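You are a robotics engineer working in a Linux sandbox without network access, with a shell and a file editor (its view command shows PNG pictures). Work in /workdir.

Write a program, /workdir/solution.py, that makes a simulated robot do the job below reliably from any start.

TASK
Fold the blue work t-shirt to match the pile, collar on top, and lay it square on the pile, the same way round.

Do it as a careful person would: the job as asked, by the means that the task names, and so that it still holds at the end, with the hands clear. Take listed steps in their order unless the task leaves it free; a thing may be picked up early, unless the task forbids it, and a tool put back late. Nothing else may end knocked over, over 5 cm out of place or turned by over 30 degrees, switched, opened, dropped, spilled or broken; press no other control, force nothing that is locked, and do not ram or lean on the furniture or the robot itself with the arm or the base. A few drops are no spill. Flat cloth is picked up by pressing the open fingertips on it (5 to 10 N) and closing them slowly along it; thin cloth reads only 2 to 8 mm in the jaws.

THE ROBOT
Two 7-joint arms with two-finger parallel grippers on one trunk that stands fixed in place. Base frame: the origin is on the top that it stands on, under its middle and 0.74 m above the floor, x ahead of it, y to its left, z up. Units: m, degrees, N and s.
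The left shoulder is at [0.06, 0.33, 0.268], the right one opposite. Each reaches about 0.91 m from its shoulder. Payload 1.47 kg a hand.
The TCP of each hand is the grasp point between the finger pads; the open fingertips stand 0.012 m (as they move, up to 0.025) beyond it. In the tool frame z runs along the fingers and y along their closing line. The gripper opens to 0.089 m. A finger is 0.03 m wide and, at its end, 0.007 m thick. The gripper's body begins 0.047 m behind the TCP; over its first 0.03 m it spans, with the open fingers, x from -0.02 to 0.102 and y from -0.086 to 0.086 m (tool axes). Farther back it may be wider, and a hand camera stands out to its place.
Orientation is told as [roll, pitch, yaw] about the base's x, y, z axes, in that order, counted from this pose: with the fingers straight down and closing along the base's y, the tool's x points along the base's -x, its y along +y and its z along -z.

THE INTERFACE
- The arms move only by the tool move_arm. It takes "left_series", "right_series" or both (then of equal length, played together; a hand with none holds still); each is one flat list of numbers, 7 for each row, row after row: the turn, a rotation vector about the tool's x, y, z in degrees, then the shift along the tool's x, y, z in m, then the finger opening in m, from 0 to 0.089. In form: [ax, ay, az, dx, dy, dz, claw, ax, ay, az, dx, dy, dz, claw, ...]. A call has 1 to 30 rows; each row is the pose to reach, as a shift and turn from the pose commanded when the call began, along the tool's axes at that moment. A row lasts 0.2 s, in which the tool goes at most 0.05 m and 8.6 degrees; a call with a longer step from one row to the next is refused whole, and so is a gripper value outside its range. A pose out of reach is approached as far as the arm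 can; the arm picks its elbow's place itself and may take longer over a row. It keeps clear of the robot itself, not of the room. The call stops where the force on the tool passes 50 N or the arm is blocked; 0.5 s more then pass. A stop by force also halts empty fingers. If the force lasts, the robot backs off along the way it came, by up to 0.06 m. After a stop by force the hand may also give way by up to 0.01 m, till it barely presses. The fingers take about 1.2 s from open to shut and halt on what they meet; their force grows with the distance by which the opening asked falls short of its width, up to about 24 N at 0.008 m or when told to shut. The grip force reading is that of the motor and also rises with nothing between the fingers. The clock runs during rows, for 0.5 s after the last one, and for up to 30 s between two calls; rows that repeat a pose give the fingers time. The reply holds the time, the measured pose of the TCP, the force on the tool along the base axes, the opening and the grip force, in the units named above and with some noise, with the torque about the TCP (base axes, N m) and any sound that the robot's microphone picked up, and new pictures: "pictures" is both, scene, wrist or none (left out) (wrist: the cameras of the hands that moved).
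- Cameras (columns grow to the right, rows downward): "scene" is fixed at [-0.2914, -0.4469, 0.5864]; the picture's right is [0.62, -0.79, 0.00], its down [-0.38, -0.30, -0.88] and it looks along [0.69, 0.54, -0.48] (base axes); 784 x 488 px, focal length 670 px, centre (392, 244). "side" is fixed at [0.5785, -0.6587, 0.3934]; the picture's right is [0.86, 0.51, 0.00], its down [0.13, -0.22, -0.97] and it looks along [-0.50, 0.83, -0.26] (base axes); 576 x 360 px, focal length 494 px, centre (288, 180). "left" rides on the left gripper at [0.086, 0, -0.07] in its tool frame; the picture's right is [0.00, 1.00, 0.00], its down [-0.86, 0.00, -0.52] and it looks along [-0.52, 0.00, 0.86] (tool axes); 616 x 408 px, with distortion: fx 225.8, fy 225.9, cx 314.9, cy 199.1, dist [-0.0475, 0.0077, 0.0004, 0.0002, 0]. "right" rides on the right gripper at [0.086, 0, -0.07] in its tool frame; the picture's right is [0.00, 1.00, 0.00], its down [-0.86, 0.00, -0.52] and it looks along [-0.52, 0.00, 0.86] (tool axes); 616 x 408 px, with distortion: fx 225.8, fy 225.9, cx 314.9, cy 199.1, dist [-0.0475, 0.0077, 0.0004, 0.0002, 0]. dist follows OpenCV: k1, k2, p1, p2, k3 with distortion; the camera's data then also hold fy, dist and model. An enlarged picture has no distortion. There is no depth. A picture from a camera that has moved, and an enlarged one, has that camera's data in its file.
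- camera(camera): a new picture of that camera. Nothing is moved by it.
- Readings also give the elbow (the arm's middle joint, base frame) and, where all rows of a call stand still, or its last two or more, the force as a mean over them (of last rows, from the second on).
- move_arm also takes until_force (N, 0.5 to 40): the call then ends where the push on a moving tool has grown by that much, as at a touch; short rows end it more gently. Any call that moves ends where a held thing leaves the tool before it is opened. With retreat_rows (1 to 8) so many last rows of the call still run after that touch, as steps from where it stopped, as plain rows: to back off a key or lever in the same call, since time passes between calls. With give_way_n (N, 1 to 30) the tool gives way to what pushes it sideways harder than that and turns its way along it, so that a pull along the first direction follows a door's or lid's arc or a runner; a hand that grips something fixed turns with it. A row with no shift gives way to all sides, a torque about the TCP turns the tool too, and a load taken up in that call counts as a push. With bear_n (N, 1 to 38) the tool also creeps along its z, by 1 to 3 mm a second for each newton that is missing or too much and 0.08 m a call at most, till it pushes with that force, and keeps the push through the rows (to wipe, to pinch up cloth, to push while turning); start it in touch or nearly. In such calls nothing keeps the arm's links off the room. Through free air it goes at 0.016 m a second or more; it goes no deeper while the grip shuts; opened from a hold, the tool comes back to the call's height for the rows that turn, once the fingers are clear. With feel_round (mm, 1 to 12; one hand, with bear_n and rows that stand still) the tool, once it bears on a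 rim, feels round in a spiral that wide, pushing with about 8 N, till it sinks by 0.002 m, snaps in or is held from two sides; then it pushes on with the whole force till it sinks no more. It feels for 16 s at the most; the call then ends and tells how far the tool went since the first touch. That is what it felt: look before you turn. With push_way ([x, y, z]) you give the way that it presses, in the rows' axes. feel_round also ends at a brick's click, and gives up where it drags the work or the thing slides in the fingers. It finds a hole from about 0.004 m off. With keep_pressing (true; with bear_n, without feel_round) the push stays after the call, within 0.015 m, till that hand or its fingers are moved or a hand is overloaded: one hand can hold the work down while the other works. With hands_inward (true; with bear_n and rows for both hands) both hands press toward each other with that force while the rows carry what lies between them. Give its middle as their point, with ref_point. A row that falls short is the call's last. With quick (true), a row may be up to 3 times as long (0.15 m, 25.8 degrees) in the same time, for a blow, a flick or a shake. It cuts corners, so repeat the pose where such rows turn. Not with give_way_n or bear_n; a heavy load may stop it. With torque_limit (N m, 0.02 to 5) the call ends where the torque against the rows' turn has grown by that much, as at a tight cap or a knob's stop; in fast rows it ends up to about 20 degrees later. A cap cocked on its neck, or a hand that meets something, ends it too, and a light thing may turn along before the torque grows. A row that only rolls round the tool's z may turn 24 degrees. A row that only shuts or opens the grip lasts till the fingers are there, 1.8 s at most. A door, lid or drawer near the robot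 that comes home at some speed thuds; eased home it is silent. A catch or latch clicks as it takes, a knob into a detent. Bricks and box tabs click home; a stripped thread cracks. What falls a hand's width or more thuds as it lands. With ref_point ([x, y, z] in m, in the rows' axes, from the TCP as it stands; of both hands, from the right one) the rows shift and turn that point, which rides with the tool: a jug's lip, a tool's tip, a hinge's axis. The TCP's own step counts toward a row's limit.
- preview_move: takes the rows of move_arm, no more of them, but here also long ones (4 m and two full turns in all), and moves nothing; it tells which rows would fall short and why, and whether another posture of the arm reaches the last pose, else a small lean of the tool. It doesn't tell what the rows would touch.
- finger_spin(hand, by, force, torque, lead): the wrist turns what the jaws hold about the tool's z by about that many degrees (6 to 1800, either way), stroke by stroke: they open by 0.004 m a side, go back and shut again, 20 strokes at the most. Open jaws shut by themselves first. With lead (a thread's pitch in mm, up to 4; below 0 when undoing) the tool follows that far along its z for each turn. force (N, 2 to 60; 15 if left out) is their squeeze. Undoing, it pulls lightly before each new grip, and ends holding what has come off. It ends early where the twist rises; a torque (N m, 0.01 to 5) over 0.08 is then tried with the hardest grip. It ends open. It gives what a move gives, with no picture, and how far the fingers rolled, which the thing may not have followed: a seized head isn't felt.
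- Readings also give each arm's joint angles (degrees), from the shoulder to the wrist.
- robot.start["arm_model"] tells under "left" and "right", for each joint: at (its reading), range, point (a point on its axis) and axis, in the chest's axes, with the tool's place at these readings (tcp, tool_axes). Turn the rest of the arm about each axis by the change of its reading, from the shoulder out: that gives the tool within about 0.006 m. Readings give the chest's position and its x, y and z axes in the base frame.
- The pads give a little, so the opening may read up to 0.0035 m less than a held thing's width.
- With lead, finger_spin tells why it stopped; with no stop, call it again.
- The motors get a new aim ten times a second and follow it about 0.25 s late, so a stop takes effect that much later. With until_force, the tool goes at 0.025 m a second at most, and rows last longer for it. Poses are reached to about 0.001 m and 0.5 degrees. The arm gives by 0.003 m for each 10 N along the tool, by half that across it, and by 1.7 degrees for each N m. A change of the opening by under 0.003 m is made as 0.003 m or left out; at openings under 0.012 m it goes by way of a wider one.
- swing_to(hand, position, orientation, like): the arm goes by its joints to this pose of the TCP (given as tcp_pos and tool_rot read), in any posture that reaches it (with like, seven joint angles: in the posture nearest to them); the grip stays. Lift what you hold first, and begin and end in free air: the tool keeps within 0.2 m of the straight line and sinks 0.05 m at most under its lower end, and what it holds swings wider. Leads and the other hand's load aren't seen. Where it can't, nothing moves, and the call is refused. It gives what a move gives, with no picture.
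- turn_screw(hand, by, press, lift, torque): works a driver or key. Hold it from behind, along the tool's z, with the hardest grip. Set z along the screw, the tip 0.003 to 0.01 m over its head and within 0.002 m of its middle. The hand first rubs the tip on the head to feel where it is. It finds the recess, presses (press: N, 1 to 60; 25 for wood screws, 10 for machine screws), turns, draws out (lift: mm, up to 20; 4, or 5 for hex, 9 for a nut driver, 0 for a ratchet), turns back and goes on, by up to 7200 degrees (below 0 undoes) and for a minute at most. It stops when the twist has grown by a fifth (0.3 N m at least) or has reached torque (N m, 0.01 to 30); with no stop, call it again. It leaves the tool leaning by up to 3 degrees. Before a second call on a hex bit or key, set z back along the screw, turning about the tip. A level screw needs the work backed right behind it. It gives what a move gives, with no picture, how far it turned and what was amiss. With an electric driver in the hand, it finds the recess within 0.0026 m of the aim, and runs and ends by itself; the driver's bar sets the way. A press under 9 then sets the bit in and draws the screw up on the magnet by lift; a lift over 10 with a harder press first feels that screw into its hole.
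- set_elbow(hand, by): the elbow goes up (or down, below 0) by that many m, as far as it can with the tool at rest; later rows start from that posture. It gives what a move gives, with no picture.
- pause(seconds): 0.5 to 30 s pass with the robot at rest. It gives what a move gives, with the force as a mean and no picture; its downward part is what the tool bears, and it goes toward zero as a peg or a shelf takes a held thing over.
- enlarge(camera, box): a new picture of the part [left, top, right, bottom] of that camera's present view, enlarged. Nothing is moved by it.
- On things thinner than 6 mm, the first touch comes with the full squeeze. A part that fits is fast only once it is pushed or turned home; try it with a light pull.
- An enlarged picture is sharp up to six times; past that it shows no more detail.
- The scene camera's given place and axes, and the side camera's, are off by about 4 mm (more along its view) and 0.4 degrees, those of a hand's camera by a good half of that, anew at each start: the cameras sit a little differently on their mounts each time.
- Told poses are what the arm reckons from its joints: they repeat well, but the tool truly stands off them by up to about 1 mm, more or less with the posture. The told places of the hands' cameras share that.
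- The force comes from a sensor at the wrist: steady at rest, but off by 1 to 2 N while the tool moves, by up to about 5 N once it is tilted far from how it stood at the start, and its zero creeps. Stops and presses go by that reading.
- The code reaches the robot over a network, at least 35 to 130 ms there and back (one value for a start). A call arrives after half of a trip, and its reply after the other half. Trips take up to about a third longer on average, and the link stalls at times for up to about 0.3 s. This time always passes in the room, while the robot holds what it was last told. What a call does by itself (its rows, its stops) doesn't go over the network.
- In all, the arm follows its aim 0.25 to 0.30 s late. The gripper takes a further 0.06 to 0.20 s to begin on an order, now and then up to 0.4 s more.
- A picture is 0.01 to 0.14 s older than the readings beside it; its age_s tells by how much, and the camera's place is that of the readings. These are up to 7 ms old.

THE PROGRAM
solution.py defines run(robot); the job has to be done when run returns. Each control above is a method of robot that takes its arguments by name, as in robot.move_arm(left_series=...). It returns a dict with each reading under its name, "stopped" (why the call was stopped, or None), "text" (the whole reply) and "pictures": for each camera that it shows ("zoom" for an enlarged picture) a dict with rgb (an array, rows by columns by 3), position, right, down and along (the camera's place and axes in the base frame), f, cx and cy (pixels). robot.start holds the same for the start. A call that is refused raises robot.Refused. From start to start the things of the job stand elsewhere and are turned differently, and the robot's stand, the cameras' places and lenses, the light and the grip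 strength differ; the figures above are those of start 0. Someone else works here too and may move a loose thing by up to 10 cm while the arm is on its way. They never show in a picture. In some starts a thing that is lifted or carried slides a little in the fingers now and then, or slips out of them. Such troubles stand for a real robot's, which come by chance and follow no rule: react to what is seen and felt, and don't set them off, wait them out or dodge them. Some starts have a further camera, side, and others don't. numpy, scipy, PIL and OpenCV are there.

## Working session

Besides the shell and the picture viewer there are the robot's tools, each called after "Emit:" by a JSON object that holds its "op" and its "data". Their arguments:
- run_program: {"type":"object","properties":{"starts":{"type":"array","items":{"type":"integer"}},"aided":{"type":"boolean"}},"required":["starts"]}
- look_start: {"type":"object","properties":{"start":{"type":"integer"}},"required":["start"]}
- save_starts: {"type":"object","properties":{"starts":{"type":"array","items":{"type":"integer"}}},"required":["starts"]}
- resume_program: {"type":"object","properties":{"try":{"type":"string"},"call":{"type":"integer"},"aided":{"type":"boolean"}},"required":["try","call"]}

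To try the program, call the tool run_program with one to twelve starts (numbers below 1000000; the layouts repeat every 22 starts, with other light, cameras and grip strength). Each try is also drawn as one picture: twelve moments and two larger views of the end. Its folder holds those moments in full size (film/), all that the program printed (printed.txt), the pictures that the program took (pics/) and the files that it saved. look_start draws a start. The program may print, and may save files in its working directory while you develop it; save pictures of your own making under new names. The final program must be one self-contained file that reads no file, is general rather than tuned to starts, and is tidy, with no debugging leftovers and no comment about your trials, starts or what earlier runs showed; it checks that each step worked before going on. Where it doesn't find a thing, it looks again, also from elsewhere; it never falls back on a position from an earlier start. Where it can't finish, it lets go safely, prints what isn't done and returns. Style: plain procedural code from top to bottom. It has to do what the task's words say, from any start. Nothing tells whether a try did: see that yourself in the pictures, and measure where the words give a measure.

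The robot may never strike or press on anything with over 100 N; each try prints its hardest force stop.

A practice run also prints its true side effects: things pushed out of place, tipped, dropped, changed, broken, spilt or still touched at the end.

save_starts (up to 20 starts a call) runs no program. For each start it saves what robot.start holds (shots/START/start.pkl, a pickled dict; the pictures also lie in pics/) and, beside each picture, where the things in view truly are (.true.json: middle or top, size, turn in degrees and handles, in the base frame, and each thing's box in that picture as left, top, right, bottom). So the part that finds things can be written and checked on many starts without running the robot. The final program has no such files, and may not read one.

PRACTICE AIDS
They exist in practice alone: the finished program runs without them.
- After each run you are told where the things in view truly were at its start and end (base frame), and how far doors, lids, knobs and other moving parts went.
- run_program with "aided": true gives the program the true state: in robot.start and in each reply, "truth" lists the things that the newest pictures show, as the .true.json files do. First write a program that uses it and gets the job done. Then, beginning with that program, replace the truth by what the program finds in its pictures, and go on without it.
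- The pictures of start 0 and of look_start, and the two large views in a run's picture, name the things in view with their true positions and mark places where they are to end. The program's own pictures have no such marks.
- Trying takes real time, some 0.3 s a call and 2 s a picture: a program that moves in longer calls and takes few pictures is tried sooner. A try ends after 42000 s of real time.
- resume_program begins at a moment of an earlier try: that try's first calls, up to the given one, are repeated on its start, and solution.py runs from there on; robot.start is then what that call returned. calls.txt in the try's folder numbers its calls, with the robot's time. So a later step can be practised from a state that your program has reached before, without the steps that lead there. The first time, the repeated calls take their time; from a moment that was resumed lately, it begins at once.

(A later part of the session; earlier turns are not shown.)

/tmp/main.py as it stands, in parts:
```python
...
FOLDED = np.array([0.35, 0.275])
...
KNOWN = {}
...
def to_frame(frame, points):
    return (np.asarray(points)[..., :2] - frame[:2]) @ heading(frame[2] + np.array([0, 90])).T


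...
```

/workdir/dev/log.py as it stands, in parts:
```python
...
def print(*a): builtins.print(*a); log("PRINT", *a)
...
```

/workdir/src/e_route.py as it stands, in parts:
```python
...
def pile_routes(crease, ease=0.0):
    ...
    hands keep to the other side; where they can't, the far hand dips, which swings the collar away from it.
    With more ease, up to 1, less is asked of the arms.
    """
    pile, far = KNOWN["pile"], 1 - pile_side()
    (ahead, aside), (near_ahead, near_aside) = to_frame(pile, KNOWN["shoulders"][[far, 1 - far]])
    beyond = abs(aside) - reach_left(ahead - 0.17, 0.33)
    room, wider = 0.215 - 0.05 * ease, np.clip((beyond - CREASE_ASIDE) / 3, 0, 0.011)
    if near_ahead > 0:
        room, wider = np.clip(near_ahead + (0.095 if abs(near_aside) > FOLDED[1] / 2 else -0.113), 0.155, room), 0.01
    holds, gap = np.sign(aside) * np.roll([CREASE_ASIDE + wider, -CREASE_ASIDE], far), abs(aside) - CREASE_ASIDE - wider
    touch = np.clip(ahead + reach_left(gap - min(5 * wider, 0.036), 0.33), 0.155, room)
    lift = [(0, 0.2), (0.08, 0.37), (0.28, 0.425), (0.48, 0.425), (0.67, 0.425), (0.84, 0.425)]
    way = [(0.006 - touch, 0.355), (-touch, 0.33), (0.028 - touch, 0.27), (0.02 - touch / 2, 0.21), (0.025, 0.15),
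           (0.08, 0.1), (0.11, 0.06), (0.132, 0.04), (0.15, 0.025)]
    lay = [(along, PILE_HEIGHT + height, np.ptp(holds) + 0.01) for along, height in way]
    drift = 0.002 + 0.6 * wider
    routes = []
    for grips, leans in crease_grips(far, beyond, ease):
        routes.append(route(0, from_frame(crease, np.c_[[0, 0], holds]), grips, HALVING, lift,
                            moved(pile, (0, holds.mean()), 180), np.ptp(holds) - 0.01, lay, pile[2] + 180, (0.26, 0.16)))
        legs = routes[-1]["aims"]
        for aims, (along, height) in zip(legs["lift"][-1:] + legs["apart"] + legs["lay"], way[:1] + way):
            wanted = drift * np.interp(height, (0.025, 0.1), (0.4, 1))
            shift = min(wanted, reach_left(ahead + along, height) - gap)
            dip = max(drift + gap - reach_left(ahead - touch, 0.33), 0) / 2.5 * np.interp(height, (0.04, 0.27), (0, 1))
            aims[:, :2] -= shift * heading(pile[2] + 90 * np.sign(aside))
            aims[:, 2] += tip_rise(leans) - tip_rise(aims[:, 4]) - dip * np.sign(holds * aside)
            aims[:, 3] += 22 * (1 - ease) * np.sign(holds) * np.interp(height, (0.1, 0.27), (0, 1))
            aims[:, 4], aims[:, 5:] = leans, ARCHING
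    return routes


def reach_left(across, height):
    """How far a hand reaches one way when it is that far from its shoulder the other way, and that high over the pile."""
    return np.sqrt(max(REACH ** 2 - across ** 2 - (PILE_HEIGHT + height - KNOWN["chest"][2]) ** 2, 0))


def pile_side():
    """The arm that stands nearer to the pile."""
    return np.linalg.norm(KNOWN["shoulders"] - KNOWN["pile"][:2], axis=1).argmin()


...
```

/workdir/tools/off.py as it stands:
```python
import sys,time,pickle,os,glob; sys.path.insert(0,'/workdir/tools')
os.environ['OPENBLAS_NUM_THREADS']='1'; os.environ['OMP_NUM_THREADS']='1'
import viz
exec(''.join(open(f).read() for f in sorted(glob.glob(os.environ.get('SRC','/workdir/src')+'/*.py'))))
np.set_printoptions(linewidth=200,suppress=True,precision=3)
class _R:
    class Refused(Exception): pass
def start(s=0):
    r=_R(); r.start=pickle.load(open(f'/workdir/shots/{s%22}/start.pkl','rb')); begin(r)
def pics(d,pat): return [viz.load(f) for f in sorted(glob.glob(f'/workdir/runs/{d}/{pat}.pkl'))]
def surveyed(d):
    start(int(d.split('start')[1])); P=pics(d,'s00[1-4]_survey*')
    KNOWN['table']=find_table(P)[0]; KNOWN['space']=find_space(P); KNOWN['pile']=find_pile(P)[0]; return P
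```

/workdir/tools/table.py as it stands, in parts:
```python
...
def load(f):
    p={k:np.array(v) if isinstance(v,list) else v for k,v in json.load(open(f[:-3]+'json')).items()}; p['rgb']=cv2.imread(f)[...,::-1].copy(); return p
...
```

View /workdir/runs/046_start517/film.png

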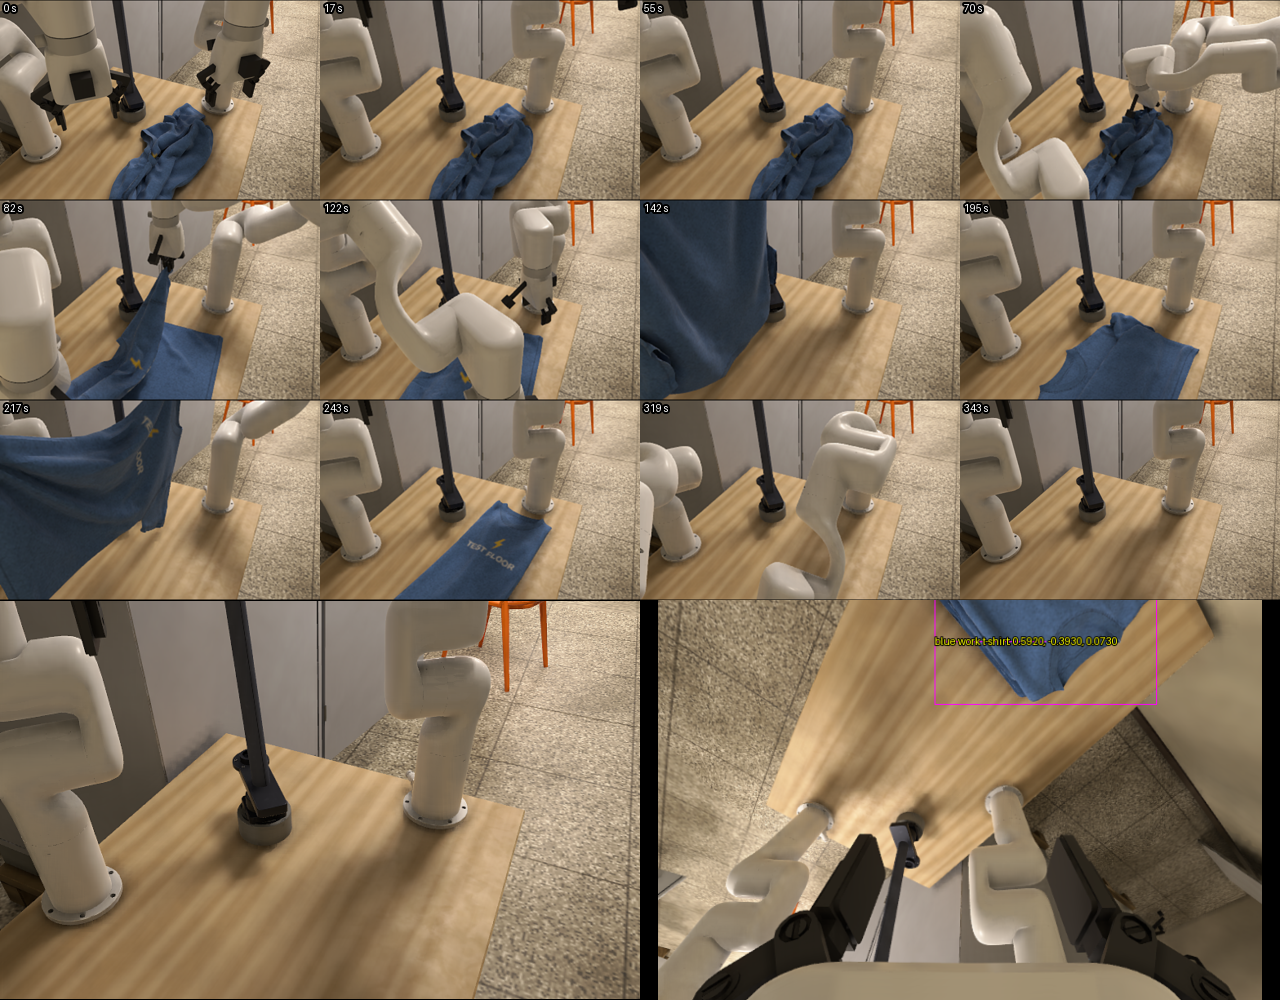

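```bash
cd /workdir && python3 - <<'EOF'
p='src/e_route.py'; t=open(p).read()
a="""        room, wider = np.clip(near_ahead + (0.095 if abs(near_aside) > FOLDED[1] / 2 else -0.113), 0.155, room), 0.01
"""
b="""        room = np.clip(near_ahead + (0.095 if abs(near_aside) > FOLDED[1] / 2 else -0.113), 0.155, room)
        wider = max(wider, np.interp(room, (0.195, 0.215), (0.009, 0.003)))
"""
assert a in t; t=t.replace(a,b)
a="""            wanted = drift * np.interp(height, (0.025, 0.1), (0.4, 1))
            shift = min(wanted, reach_left(ahead + along, height) - gap)
"""
b="""            shift = min(np.interp(height, (0.025, 0.1), (0, drift)), reach_left(ahead + along, height) - gap)
"""
assert a in t; t=t.replace(a,b)
open(p,'w').write(t)
EOF
cat > /tmp/t.py <<'EOF'
exec(open('/workdir/tools/off.py').read())
TB=pickle.load(open('view/table.pkl','rb')); R={}
for d,r in TB.items():
    start(r['s']); KNOWN['pile']=r['F']; far=1-pile_side()
    (ahead,aside),(na,ns)=to_frame(r['F'],KNOWN['shoulders'][[far,1-far]]); beyond=abs(aside)-reach_left(ahead-.17,.33)
    room=np.clip(na+(0.095 if abs(ns)>FOLDED[1]/2 else -0.113),.155,.215) if na>0 else .215; p=r['pack']
    R.setdefault((r['kind'],r['s']%22),[]).append(f"{d[6:8]}: r{room*1000:.0f} b{beyond*1000:.0f} w{p[0]-p[1]:.0f} c{(p[0]+p[1])/2:.0f}")
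for k in sorted(R): print(*k,' | '.join(R[k]))
EOF
python3 /tmp/t.py
```

```text
A 0 40: r215 b6 w305 c11 | 40: r215 b7 w311 c-8 | 41: r215 b5 w297 c-15 | 42: r215 b6 w286 c10 | 42: r215 b11 w283 c8 | 42: r215 b7 w286 c4 | 44: r215 b7 w299 c-6 | 44: r215 b6 w293 c3 | 45: r215 b8 w296 c13
A 6 40: r215 b-17 w290 c9 | 40: r215 b-13 w319 c-3 | 41: r215 b-15 w309 c15 | 42: r215 b-18 w299 c-2 | 42: r215 b-14 w291 c8 | 42: r215 b-19 w296 c-2 | 43: r215 b-15 w302 c-1 | 44: r215 b-15 w291 c-8 | 44: r215 b-18 w305 c-6 | 46: r215 b-17 w316 c-8
A 10 40: r175 b-2 w268 c1 | 41: r178 b-4 w276 c-1 | 42: r178 b2 w288 c7 | 42: r179 b-1 w290 c-9 | 42: r176 b-2 w301 c18 | 42: r172 b1 w294 c-5 | 42: r175 b1 w290 c9 | 42: r179 b-2 w269 c2 | 43: r173 b0 w281 c8 | 46: r175 b-0 w291 c-7
B 1 45: r215 b45 w315 c2
B 5 40: r215 b110 w316 c-3 | 41: r215 b108 w288 c-11 | 43: r215 b106 w297 c-9 | 45: r215 b102 w286 c-9
B 9 43: r215 b-7 w293 c1 | 46: r215 b-5 w283 c3
B 11 43: r215 b11 w303 c9 | 46: r215 b9 w298 c13
B 12 43: r215 b39 w293 c-2 | 46: r215 b39 w292 c2
B 18 45: r215 b53 w298 c-9
B 19 40: r215 b43 w280 c7 | 45: r215 b53 w330 c-0
B 21 40: r215 b24 w292 c-7 | 45: r215 b22 w293 c12
C 2 45: r215 b46 w285 c-2
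C 7 40: r215 b77 w305 c-4 | 41: r215 b74 w285 c-5 | 43: r215 b72 w291 c-9 | 46: r215 b78 w279 c-4
C 17 40: r215 b89 w317 c-7 | 41: r215 b88 w283 c-8 | 45: r215 b89 w299 c4 | 46: r215 b88 w289 c-9
D 3 41: r193 b-304 w291 c-4 | 44: r195 b-299 w279 c4 | 45: r197 b-304 w292 c-9
D 4 41: r196 b-316 w284 c-7 | 43: r195 b-314 w304 c-18 | 44: r194 b-311 w284 c2 | 44: r194 b-312 w293 c-4 | 45: r197 b-311 w288 c-4
D 8 41: r181 b-287 w286 c-10 | 43: r182 b-286 w283 c-6 | 44: r185 b-280 w279 c5 | 46: r187 b-282 w281 c6
D 13 40: r188 b-323 w288 c-5 | 41: r185 b-323 w292 c-12 | 43: r189 b-320 w272 c-3 | 44: r187 b-323 w294 c10 | 46: r188 b-325 w284 c3
D 14 41: r191 b-341 w280 c2 | 43: r189 b-335 w272 c2 | 44: r188 b-336 w274 c2 | 44: r190 b-338 w290 c-7 | 46: r192 b-338 w276 c-3
D 20 41: r197 b-297 w285 c8 | 44: r198 b-300 w301 c6 | 45: r197 b-298 w278 c3
b 15 43: r215 b-11 w294 c6 | 46: r215 b-10 w292 c4
b 16 40: r215 b-26 w289 c9 | 45: r215 b-27 w303 c9 | 46: r215 b-26 w279 c-1
```

```bash
cd /workdir && sed -i 's/np.interp(room, (0.195, 0.215), (0.009, 0.003))/np.interp(room, (0.2, 0.215), (0.01, 0.002))/' src/e_route.py && diff src_046/e_route.py src/e_route.py; bash tools/build.sh final; python3 -m pyflakes solution.py 2>/dev/null; timeout 500 python3 tools/tilts.py 044/446 2>&1 | tail -5; rm -rf src_047; cp -r src src_047; cp solution.py src_047/solution.txt
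```

```text
220c220,221
<         room, wider = np.clip(near_ahead + (0.095 if abs(near_aside) > FOLDED[1] / 2 else -0.113), 0.155, room), 0.01
---
>         room = np.clip(near_ahead + (0.095 if abs(near_aside) > FOLDED[1] / 2 else -0.113), 0.155, room)
>         wider = max(wider, np.interp(room, (0.2, 0.215), (0.01, 0.002)))
234,235c235
<             wanted = drift * np.interp(height, (0.025, 0.1), (0.4, 1))
<             shift = min(wanted, reach_left(ahead + along, height) - gap)
---
>             shift = min(np.interp(height, (0.025, 0.1), (0, drift)), reach_left(ahead + along, height) - gap)
1188 /tmp/main.py
 6 044/446 cost 53 clash 0.0 |   9 dl   9   6   1  -4  -7  -7 roll -22   0 err 2 |  45 dl   2  -2  -4   0   4  13 roll   2   0 err 3
       post +0 touch 215 near [71 71 71 71 71 69 66 54] far [-67 -67 -67 -67 -67 -69 -72 -84] dz [-12 -12 -12 -12 -12 -12 -12 -12] dq 8 hard 0.0 0.025 0.166 body 0.029 arms 0.014
```

Emit:
{"op": "run_program", "data": {"starts": [524,525,526,527,528,529,530,531,532,533,534,535]}}

```text
start 524: the program ran to its end; ended at 340 s after 103 calls; force stops 0; side effects: none; picture: runs/047_start524/film.png
truly, at the start (base frame, m): blue work t-shirt middle [0.189, 0.012, 0.02], its own corners (two of the hem, then the upper outer ends) [[0.353, -0.155, 0.002], [0.022, 0.168, 0.002], [-0.076, 0.173, 0.013], [0.418, -0.188, 0.017]], the middle of its top edge [0.171, 0.004, 0.042], 28% lying open
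truly, at the end (base frame, m): blue work t-shirt middle [0.579, -0.43, 0.073], its own corners (two of the hem, then the upper outer ends) [[0.517, -0.589, 0.066], [0.426, -0.488, 0.071], [0.51, -0.495, 0.065], [0.511, -0.45, 0.077]], the middle of its top edge [0.424, -0.531, 0.061], 28% lying open

start 525: the program ran to its end; ended at 350 s after 103 calls; force stops 0; side effects: none; picture: runs/047_start525/film.png
truly, at the start (base frame, m): blue work t-shirt middle [0.299, 0.019, 0.019], its own corners (two of the hem, then the upper outer ends) [[0.481, -0.129, 0.002], [0.118, 0.157, 0.002], [0.023, 0.153, 0.015], [0.543, -0.164, 0.017]], the middle of its top edge [0.226, -0.053, 0.008], 30% lying open; folded work t-shirt middle [0.563, -0.407, 0.049], turned 139.0 degrees; folded work t-shirt middle [0.557, -0.414, 0.029], turned 140.0 degrees
truly, at the end (base frame, m): blue work t-shirt middle [0.578, -0.397, 0.073], its own corners (two of the hem, then the upper outer ends) [[0.516, -0.56, 0.063], [0.403, -0.462, 0.069], [0.587, -0.471, 0.073], [0.49, -0.463, 0.075]], the middle of its top edge [0.462, -0.52, 0.061], 26% lying open

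start 526: the program ran to its end; ended at 319 s after 98 calls; force stops 0; side effects: none; picture: runs/047_start526/film.png
truly, at the start (base frame, m): blue work t-shirt middle [0.35, 0.254, 0.019], its own corners (two of the hem, then the upper outer ends) [[0.436, 0.036, 0.002], [0.262, 0.463, 0.002], [0.183, 0.512, 0.012], [0.463, -0.031, 0.015]], the middle of its top edge [0.255, 0.235, 0.01], 30% lying open; folded work t-shirt middle [0.355, -0.235, 0.049], turned 99.0 degrees; folded work t-shirt middle [0.346, -0.234, 0.029], turned 100.0 degrees; folded work t-shirt middle [0.341, -0.244, 0.009], turned 98.0 degrees
truly, at the end (base frame, m): blue work t-shirt middle [0.374, -0.237, 0.074], its own corners (two of the hem, then the upper outer ends) [[0.244, -0.336, 0.069], [0.236, -0.223, 0.067], [0.287, -0.253, 0.075], [0.285, -0.202, 0.075]], the middle of its top edge [0.197, -0.28, 0.061], 27% lying open

start 527: the program ran to its end; ended at 344 s after 105 calls; force stops 0; side effects: none; picture: runs/047_start527/film.png
truly, at the start (base frame, m): blue work t-shirt middle [0.296, 0.019, 0.019], its own corners (two of the hem, then the upper outer ends) [[0.477, -0.129, 0.002], [0.116, 0.16, 0.002], [0.027, 0.151, 0.016], [0.534, -0.164, 0.017]], the middle of its top edge [0.222, -0.03, 0.035], 29% lying open; folded work t-shirt middle [0.54, -0.445, 0.049], turned 123.0 degrees; folded work t-shirt middle [0.527, -0.443, 0.029], turned 124.0 degrees; folded work t-shirt middle [0.528, -0.452, 0.009], turned 121.0 degrees
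truly, at the end (base frame, m): blue work t-shirt middle [0.558, -0.445, 0.074], its own corners (two of the hem, then the upper outer ends) [[0.485, -0.62, 0.06], [0.374, -0.45, 0.069], [0.527, -0.509, 0.074], [0.478, -0.492, 0.072]], the middle of its top edge [0.417, -0.532, 0.061], 27% lying open

start 528: the program ran to its end; ended at 352 s after 109 calls; force stops 0; side effects: none; picture: runs/047_start528/film.png
truly, at the start (base frame, m): blue work t-shirt middle [0.246, -0.046, 0.019], its own corners (two of the hem, then the upper outer ends) [[0.33, -0.265, 0.002], [0.164, 0.165, 0.001], [0.09, 0.211, 0.021], [0.361, -0.33, 0.013]], the middle of its top edge [0.156, -0.067, 0.015], 30% lying open
truly, at the end (base frame, m): blue work t-shirt middle [0.205, -0.588, 0.072], its own corners (two of the hem, then the upper outer ends) [[0.051, -0.626, 0.069], [0.05, -0.53, 0.065], [0.108, -0.56, 0.08], [0.123, -0.546, 0.084]], the middle of its top edge [0.037, -0.605, 0.061], 27% lying open

start 529: the program ran to its end; ended at 354 s after 103 calls; force stops 0; side effects: none; picture: runs/047_start529/film.png
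truly, at the start (base frame, m): blue work t-shirt middle [0.218, 0.029, 0.022], its own corners (two of the hem, then the upper outer ends) [[0.403, -0.118, 0.002], [0.044, 0.171, 0.002], [-0.056, 0.157, 0.02], [0.461, -0.167, 0.009]], the middle of its top edge [0.208, 0.021, 0.047], 28% lying open; folded work t-shirt middle [0.596, -0.427, 0.049], turned 127.0 degrees; folded work t-shirt middle [0.58, -0.424, 0.029], turned 129.0 degrees; folded work t-shirt middle [0.58, -0.432, 0.009], turned 126.0 degrees
truly, at the end (base frame, m): blue work t-shirt middle [0.609, -0.415, 0.073], its own corners (two of the hem, then the upper outer ends) [[0.571, -0.603, 0.06], [0.456, -0.467, 0.065], [0.513, -0.438, 0.068], [0.529, -0.447, 0.08]], the middle of its top edge [0.466, -0.518, 0.061], 28% lying open

start 530: the program ran to its end; ended at 510 s after 172 calls; force stops 0; side effects: none; picture: runs/047_start530/film.png
truly, at the start (base frame, m): blue work t-shirt middle [0.234, -0.008, 0.019], its own corners (two of the hem, then the upper outer ends) [[0.213, 0.228, 0.002], [0.253, -0.237, 0.002], [0.309, -0.301, 0.017], [0.197, 0.288, 0.016]], the middle of its top edge [0.345, -0.014, 0.011], 30% lying open; folded work t-shirt middle [0.225, 0.575, 0.049], turned -95.0 degrees; folded work t-shirt middle [0.235, 0.564, 0.029], turned -94.0 degrees
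truly, at the end (base frame, m): blue work t-shirt middle [0.215, 0.575, 0.075], its own corners (two of the hem, then the upper outer ends) [[0.362, 0.634, 0.06], [0.354, 0.482, 0.066], [0.304, 0.585, 0.084], [0.309, 0.577, 0.067]], the middle of its top edge [0.402, 0.549, 0.061], 27% lying open
Setback in lay_flat: the left hand does not hold the cloth
Setback in fold_sides: the hem does not lie open

start 531: the program ran to its end; ended at 332 s after 98 calls; force stops 0; side effects: none; picture: runs/047_start531/film.png
truly, at the start (base frame, m): blue work t-shirt middle [0.293, 0.327, 0.019], its own corners (two of the hem, then the upper outer ends) [[0.279, 0.09, 0.002], [0.301, 0.55, 0.002], [0.243, 0.627, 0.018], [0.28, 0.023, 0.012]], the middle of its top edge [0.209, 0.361, 0.034], 30% lying open; folded work t-shirt middle [0.362, -0.247, 0.049], turned 95.0 degrees; folded work t-shirt middle [0.353, -0.249, 0.029], turned 96.0 degrees; folded work t-shirt middle [0.347, -0.253, 0.009], turned 93.0 degrees
truly, at the end (base frame, m): blue work t-shirt middle [0.375, -0.247, 0.073], its own corners (two of the hem, then the upper outer ends) [[0.237, -0.33, 0.067], [0.237, -0.224, 0.069], [0.277, -0.226, 0.066], [0.289, -0.228, 0.082]], the middle of its top edge [0.197, -0.271, 0.061], 28% lying open

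start 532: the program ran to its end; ended at 496 s after 144 calls; force stops 0; side effects: none; picture: runs/047_start532/film.png
truly, at the start (base frame, m): blue work t-shirt middle [0.273, 0.305, 0.019], its own corners (two of the hem, then the upper outer ends) [[0.363, 0.087, 0.002], [0.182, 0.511, 0.002], [0.101, 0.564, 0.023], [0.399, 0.023, 0.018]], the middle of its top edge [0.236, 0.299, 0.039], 29% lying open; folded work t-shirt middle [0.37, -0.26, 0.049], turned 88.0 degrees; folded work t-shirt middle [0.36, -0.254, 0.029], turned 90.0 degrees
truly, at the end (base frame, m): blue work t-shirt middle [0.385, -0.257, 0.073], its own corners (two of the hem, then the upper outer ends) [[0.227, -0.353, 0.067], [0.256, -0.207, 0.065], [0.303, -0.248, 0.068], [0.32, -0.197, 0.085]], the middle of its top edge [0.208, -0.253, 0.061], 28% lying open
Setback in fold_sides: no shoulder lies flat and in reach

start 533: the program ran to its end; ended at 334 s after 103 calls; force stops 0; side effects: none; picture: runs/047_start533/film.png
truly, at the start (base frame, m): blue work t-shirt middle [0.28, 0.023, 0.019], its own corners (two of the hem, then the upper outer ends) [[0.471, -0.121, 0.002], [0.089, 0.144, 0.002], [0.005, 0.136, 0.01], [0.536, -0.15, 0.01]], the middle of its top edge [0.206, -0.06, 0.002], 31% lying open; folded work t-shirt middle [0.547, -0.457, 0.049], turned 142.0 degrees; folded work t-shirt middle [0.542, -0.464, 0.029], turned 143.0 degrees; folded work t-shirt middle [0.544, -0.473, 0.009], turned 141.0 degrees
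truly, at the end (base frame, m): blue work t-shirt middle [0.553, -0.446, 0.075], its own corners (two of the hem, then the upper outer ends) [[0.516, -0.578, 0.067], [0.438, -0.494, 0.073], [0.472, -0.504, 0.069], [0.489, -0.509, 0.091]], the middle of its top edge [0.443, -0.586, 0.061], 28% lying open

start 534: the program ran to its end; ended at 333 s after 103 calls; force stops 0; side effects: none; picture: runs/047_start534/film.png
truly, at the start (base frame, m): blue work t-shirt middle [0.207, -0.007, 0.019], its own corners (two of the hem, then the upper outer ends) [[0.198, -0.244, 0.002], [0.221, 0.219, 0.001], [0.162, 0.295, 0.017], [0.202, -0.311, 0.015]], the middle of its top edge [0.122, 0.013, 0.03], 30% lying open; folded work t-shirt middle [0.192, -0.576, 0.049], turned 84.0 degrees; folded work t-shirt middle [0.183, -0.565, 0.029], turned 85.0 degrees
truly, at the end (base frame, m): blue work t-shirt middle [0.207, -0.574, 0.073], its own corners (two of the hem, then the upper outer ends) [[0.051, -0.644, 0.069], [0.094, -0.521, 0.072], [0.1, -0.566, 0.07], [0.122, -0.544, 0.084]], the middle of its top edge [0.032, -0.567, 0.061], 28% lying open

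start 535: the program ran to its end; ended at 341 s after 103 calls; force stops 0; side effects: none; picture: runs/047_start535/film.png
truly, at the start (base frame, m): blue work t-shirt middle [0.222, 0.047, 0.019], its own corners (two of the hem, then the upper outer ends) [[0.221, 0.281, 0.002], [0.236, -0.181, 0.002], [0.296, -0.239, 0.013], [0.207, 0.347, 0.017]], the middle of its top edge [0.305, 0.033, 0.038], 30% lying open
truly, at the end (base frame, m): blue work t-shirt middle [0.218, 0.582, 0.074], its own corners (two of the hem, then the upper outer ends) [[0.348, 0.684, 0.063], [0.334, 0.481, 0.07], [0.321, 0.619, 0.08], [0.285, 0.574, 0.071]], the middle of its top edge [0.402, 0.593, 0.061], 28% lying open
```

```bash
cd /workdir; (python3 tools/table.py '047*' > /tmp/tab.txt 2>&1 &) ; python3 tools/final.py '047*' 2>&1 | tail -14; sleep 25; cat /tmp/tab.txt
```

```text
B18 047/524  sh  140 -162 mid  138 -152 back  132 -145 len  190 -177 | pile sh  138 -139 mid  137 -139 back  132 -140 len  174 -179 | over 26
B19 047/525  sh  148 -136 mid  140 -136 back  128 -137 len  170 -187 | pile sh  139 -140 mid  137 -140 back  133 -143 len  175 -179 | over 11
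D20 047/526  sh  148 -136 mid  145 -136 back  136 -138 len  185 -186 | pile sh  139 -139 mid  137 -139 back  133 -142 len  174 -180 | over 20
B21 047/527  sh  152 -143 mid  141 -137 back  138 -136 len  170 -184 | pile sh  139 -139 mid  137 -139 back  133 -139 len  174 -178 | over 14
A0  047/528  sh  150 -137 mid  142 -138 back  131 -143 len  174 -189 | pile sh  138 -142 mid  137 -140 back  133 -139 len  174 -180 | over 13
B1  047/529  sh  151 -150 mid  147 -142 back  133 -137 len  177 -186 | pile sh  139 -140 mid  137 -140 back  133 -141 len  175 -179 | over 13
C2  047/530  sh  137 -137 mid  134 -142 back  131 -136 len  190 -175 | pile sh  139 -138 mid  137 -138 back  132 -138 len  175 -177 | over 22
D3  047/531  sh  152 -137 mid  147 -140 back  135 -138 len  185 -180 | pile sh  139 -139 mid  138 -140 back  133 -141 len  174 -179 | over 16
D4  047/532  sh  140 -147 mid  142 -142 back  132 -138 len  180 -182 | pile sh  139 -139 mid  138 -140 back  133 -141 len  174 -179 | over 13
B5  047/533  sh  141 -155 mid  144 -143 back  137 -135 len  181 -182 | pile sh  139 -139 mid  137 -139 back  132 -140 len  174 -179 | over 18
A6  047/534  sh  144 -154 mid  139 -147 back  130 -140 len  180 -183 | pile sh  137 -142 mid  135 -139 back  131 -139 len  172 -179 | over 14
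C7  047/535  sh  137 -157 mid  137 -152 back  129 -137 len  190 -176 | pile sh  136 -140 mid  135 -139 back  130 -139 len  172 -178 | over 25
A0  047/528 strip 244 top 241 off  -5 | sh 286 mid 280 ctr   6 len 174 ridge  35
A6  047/534 strip 248 top 247 off   5 | sh 298 mid 286 ctr  -5 len 180 ridge  76
B19 047/525 strip 203 top 225 off -11 | sh 284 mid 276 ctr   6 len 170 ridge  67
B21 047/527 strip 242 top 228 off -13 | sh 295 mid 278 ctr   4 len 170 ridge  45
B5  047/533 strip 247 top 232 off   3 | sh 296 mid 288 ctr  -7 len 181 ridge  31
B1  047/529 strip 249 top 244 off   2 | sh 300 mid 290 ctr   1 len 177 ridge  32
B18 047/524 strip 260 top 235 off  12 | sh 302 mid 290 ctr -11 len 190 ridge  32
C7  047/535 strip 242 top 233 off  -3 | sh 294 mid 289 ctr -10 len 190 ridge  39
C2  047/530 strip 244 top 241 off  -2 | sh 274 mid 276 ctr  -0 len 190 ridge  69
D20 047/526 strip 250 top 247 off  -4 | sh 284 mid 281 ctr   6 len 185 ridge  34
D4  047/532 strip 251 top 245 off  -2 | sh 288 mid 284 ctr  -4 len 180 ridge  36
D3  047/531 strip 254 top 250 off  -0 | sh 289 mid 288 ctr   7 len 185 ridge  38
```

View /workdir/view/a.jpg

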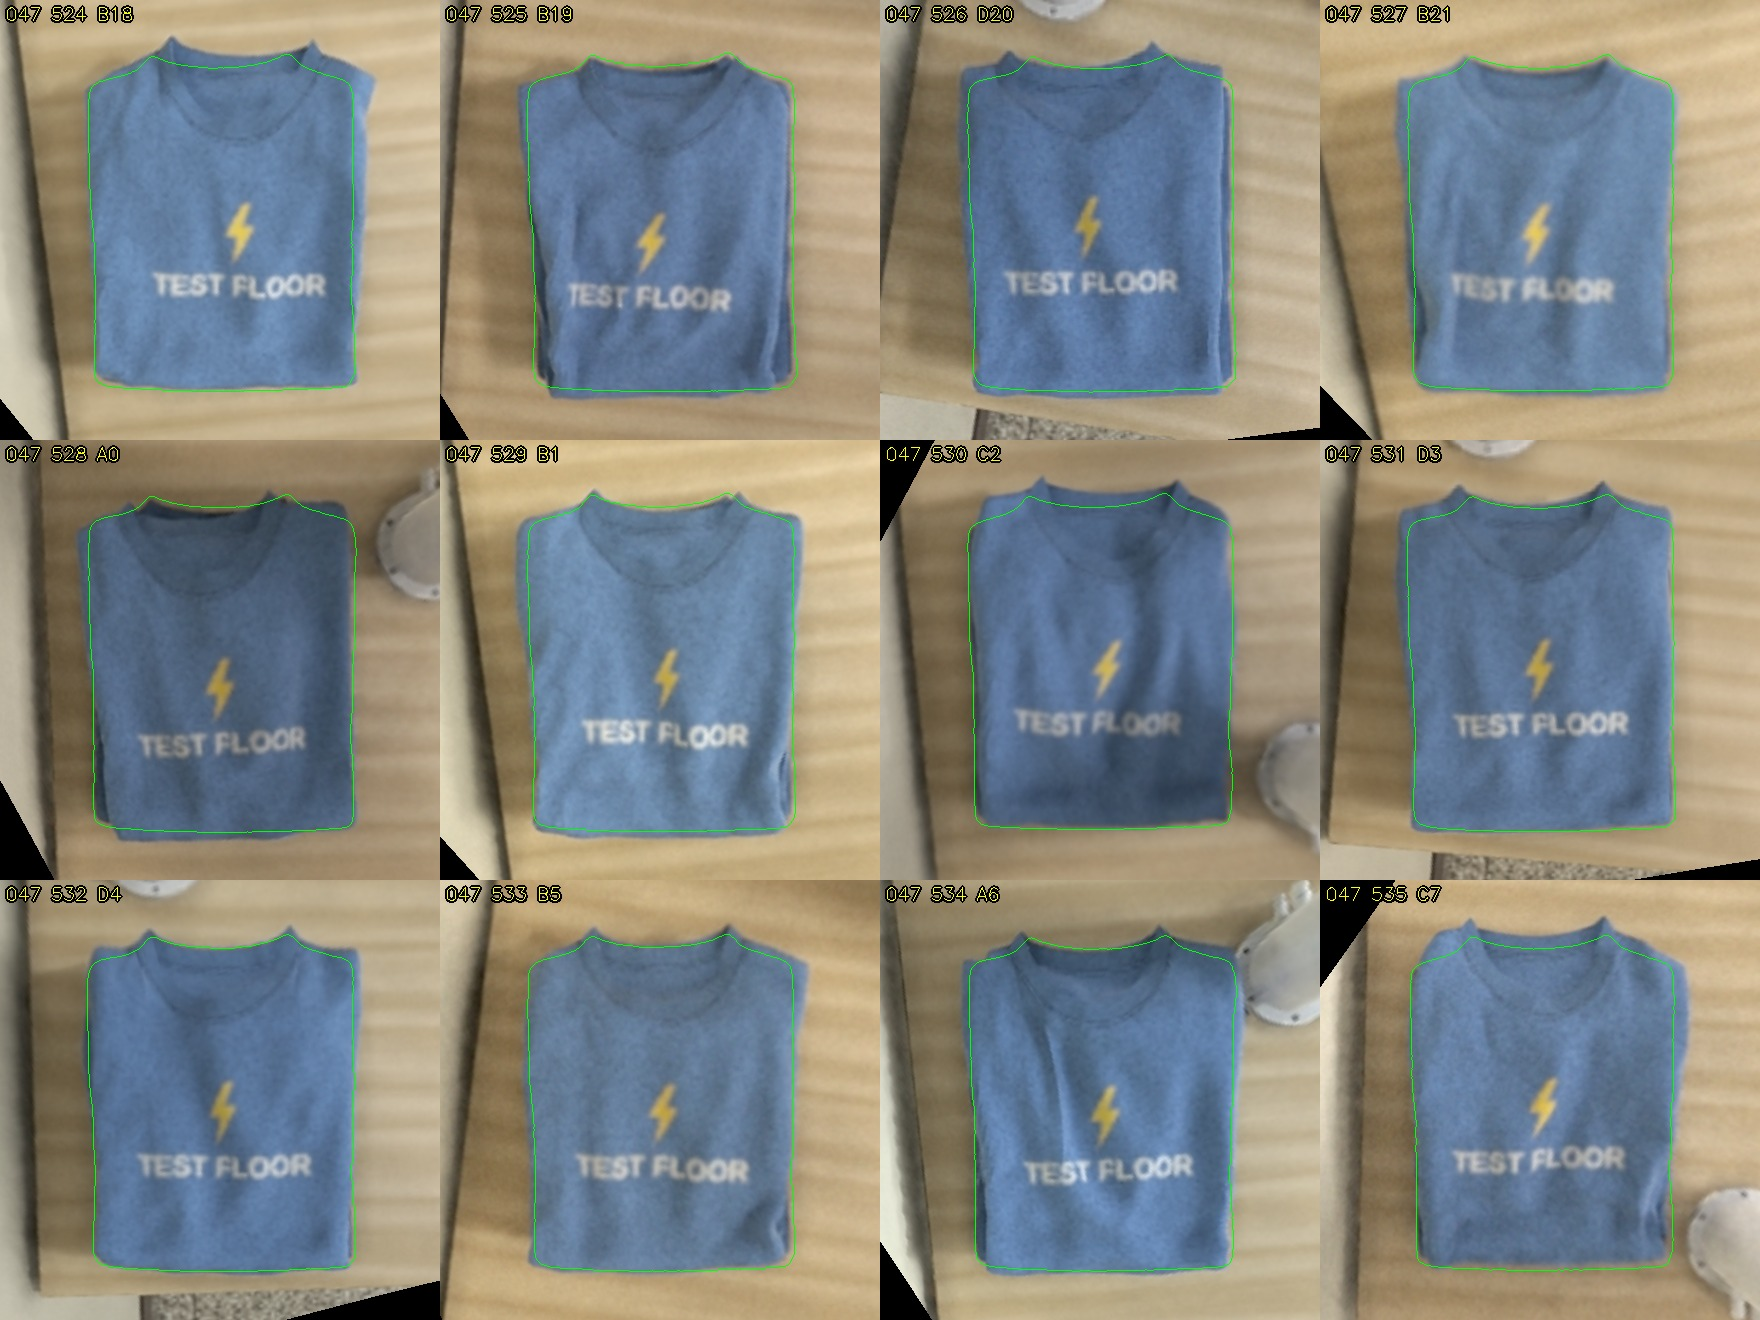

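```bash
cd /workdir; python3 tools/strips2.py '047*'
```

```text
524 18  136 -102 |  148 -115 |  144 -119 |  142 -118 |  143 -115 |  135 -100 |
525 19  153  -91 |  151  -90 |  145  -85 |   66  -87 |  132  -94 |  129  -96 |
526 20  116 -134 |  116 -134 |  116 -135 |  120 -129 |  124 -125 |  126 -121 |
527 21  101 -148 |  106 -140 |  110 -136 |  108 -133 |  107 -132 |   95 -133 |
528 0  126 -115 |  124 -129 |  118 -127 |  117 -128 |  119 -124 |  119 -122 |
529 1  129 -142 |  129 -133 |  127 -126 |  126 -122 |  130 -117 |  132 -112 |
530 2  102 -141 |  112 -139 |  118 -127 |  121 -124 |  123 -120 |  124 -117 |
531 3  109 -157 |  122 -128 |  124 -131 |  126 -126 |  131 -123 |  130 -120 |
532 4  135 -136 |  127 -134 |  126 -127 |  125 -128 |  122 -124 |  122 -123 |
533 5  119 -122 |  122 -127 |  125 -125 |  127 -121 |  134 -110 |  120 -112 |
534 6  127 -100 |  129 -110 |  130 -115 |  129 -120 |  133 -118 |  129 -118 |
535 7  123 -130 |  116 -127 |  119 -126 |  119 -124 |  118 -121 |  111 -122 |
```

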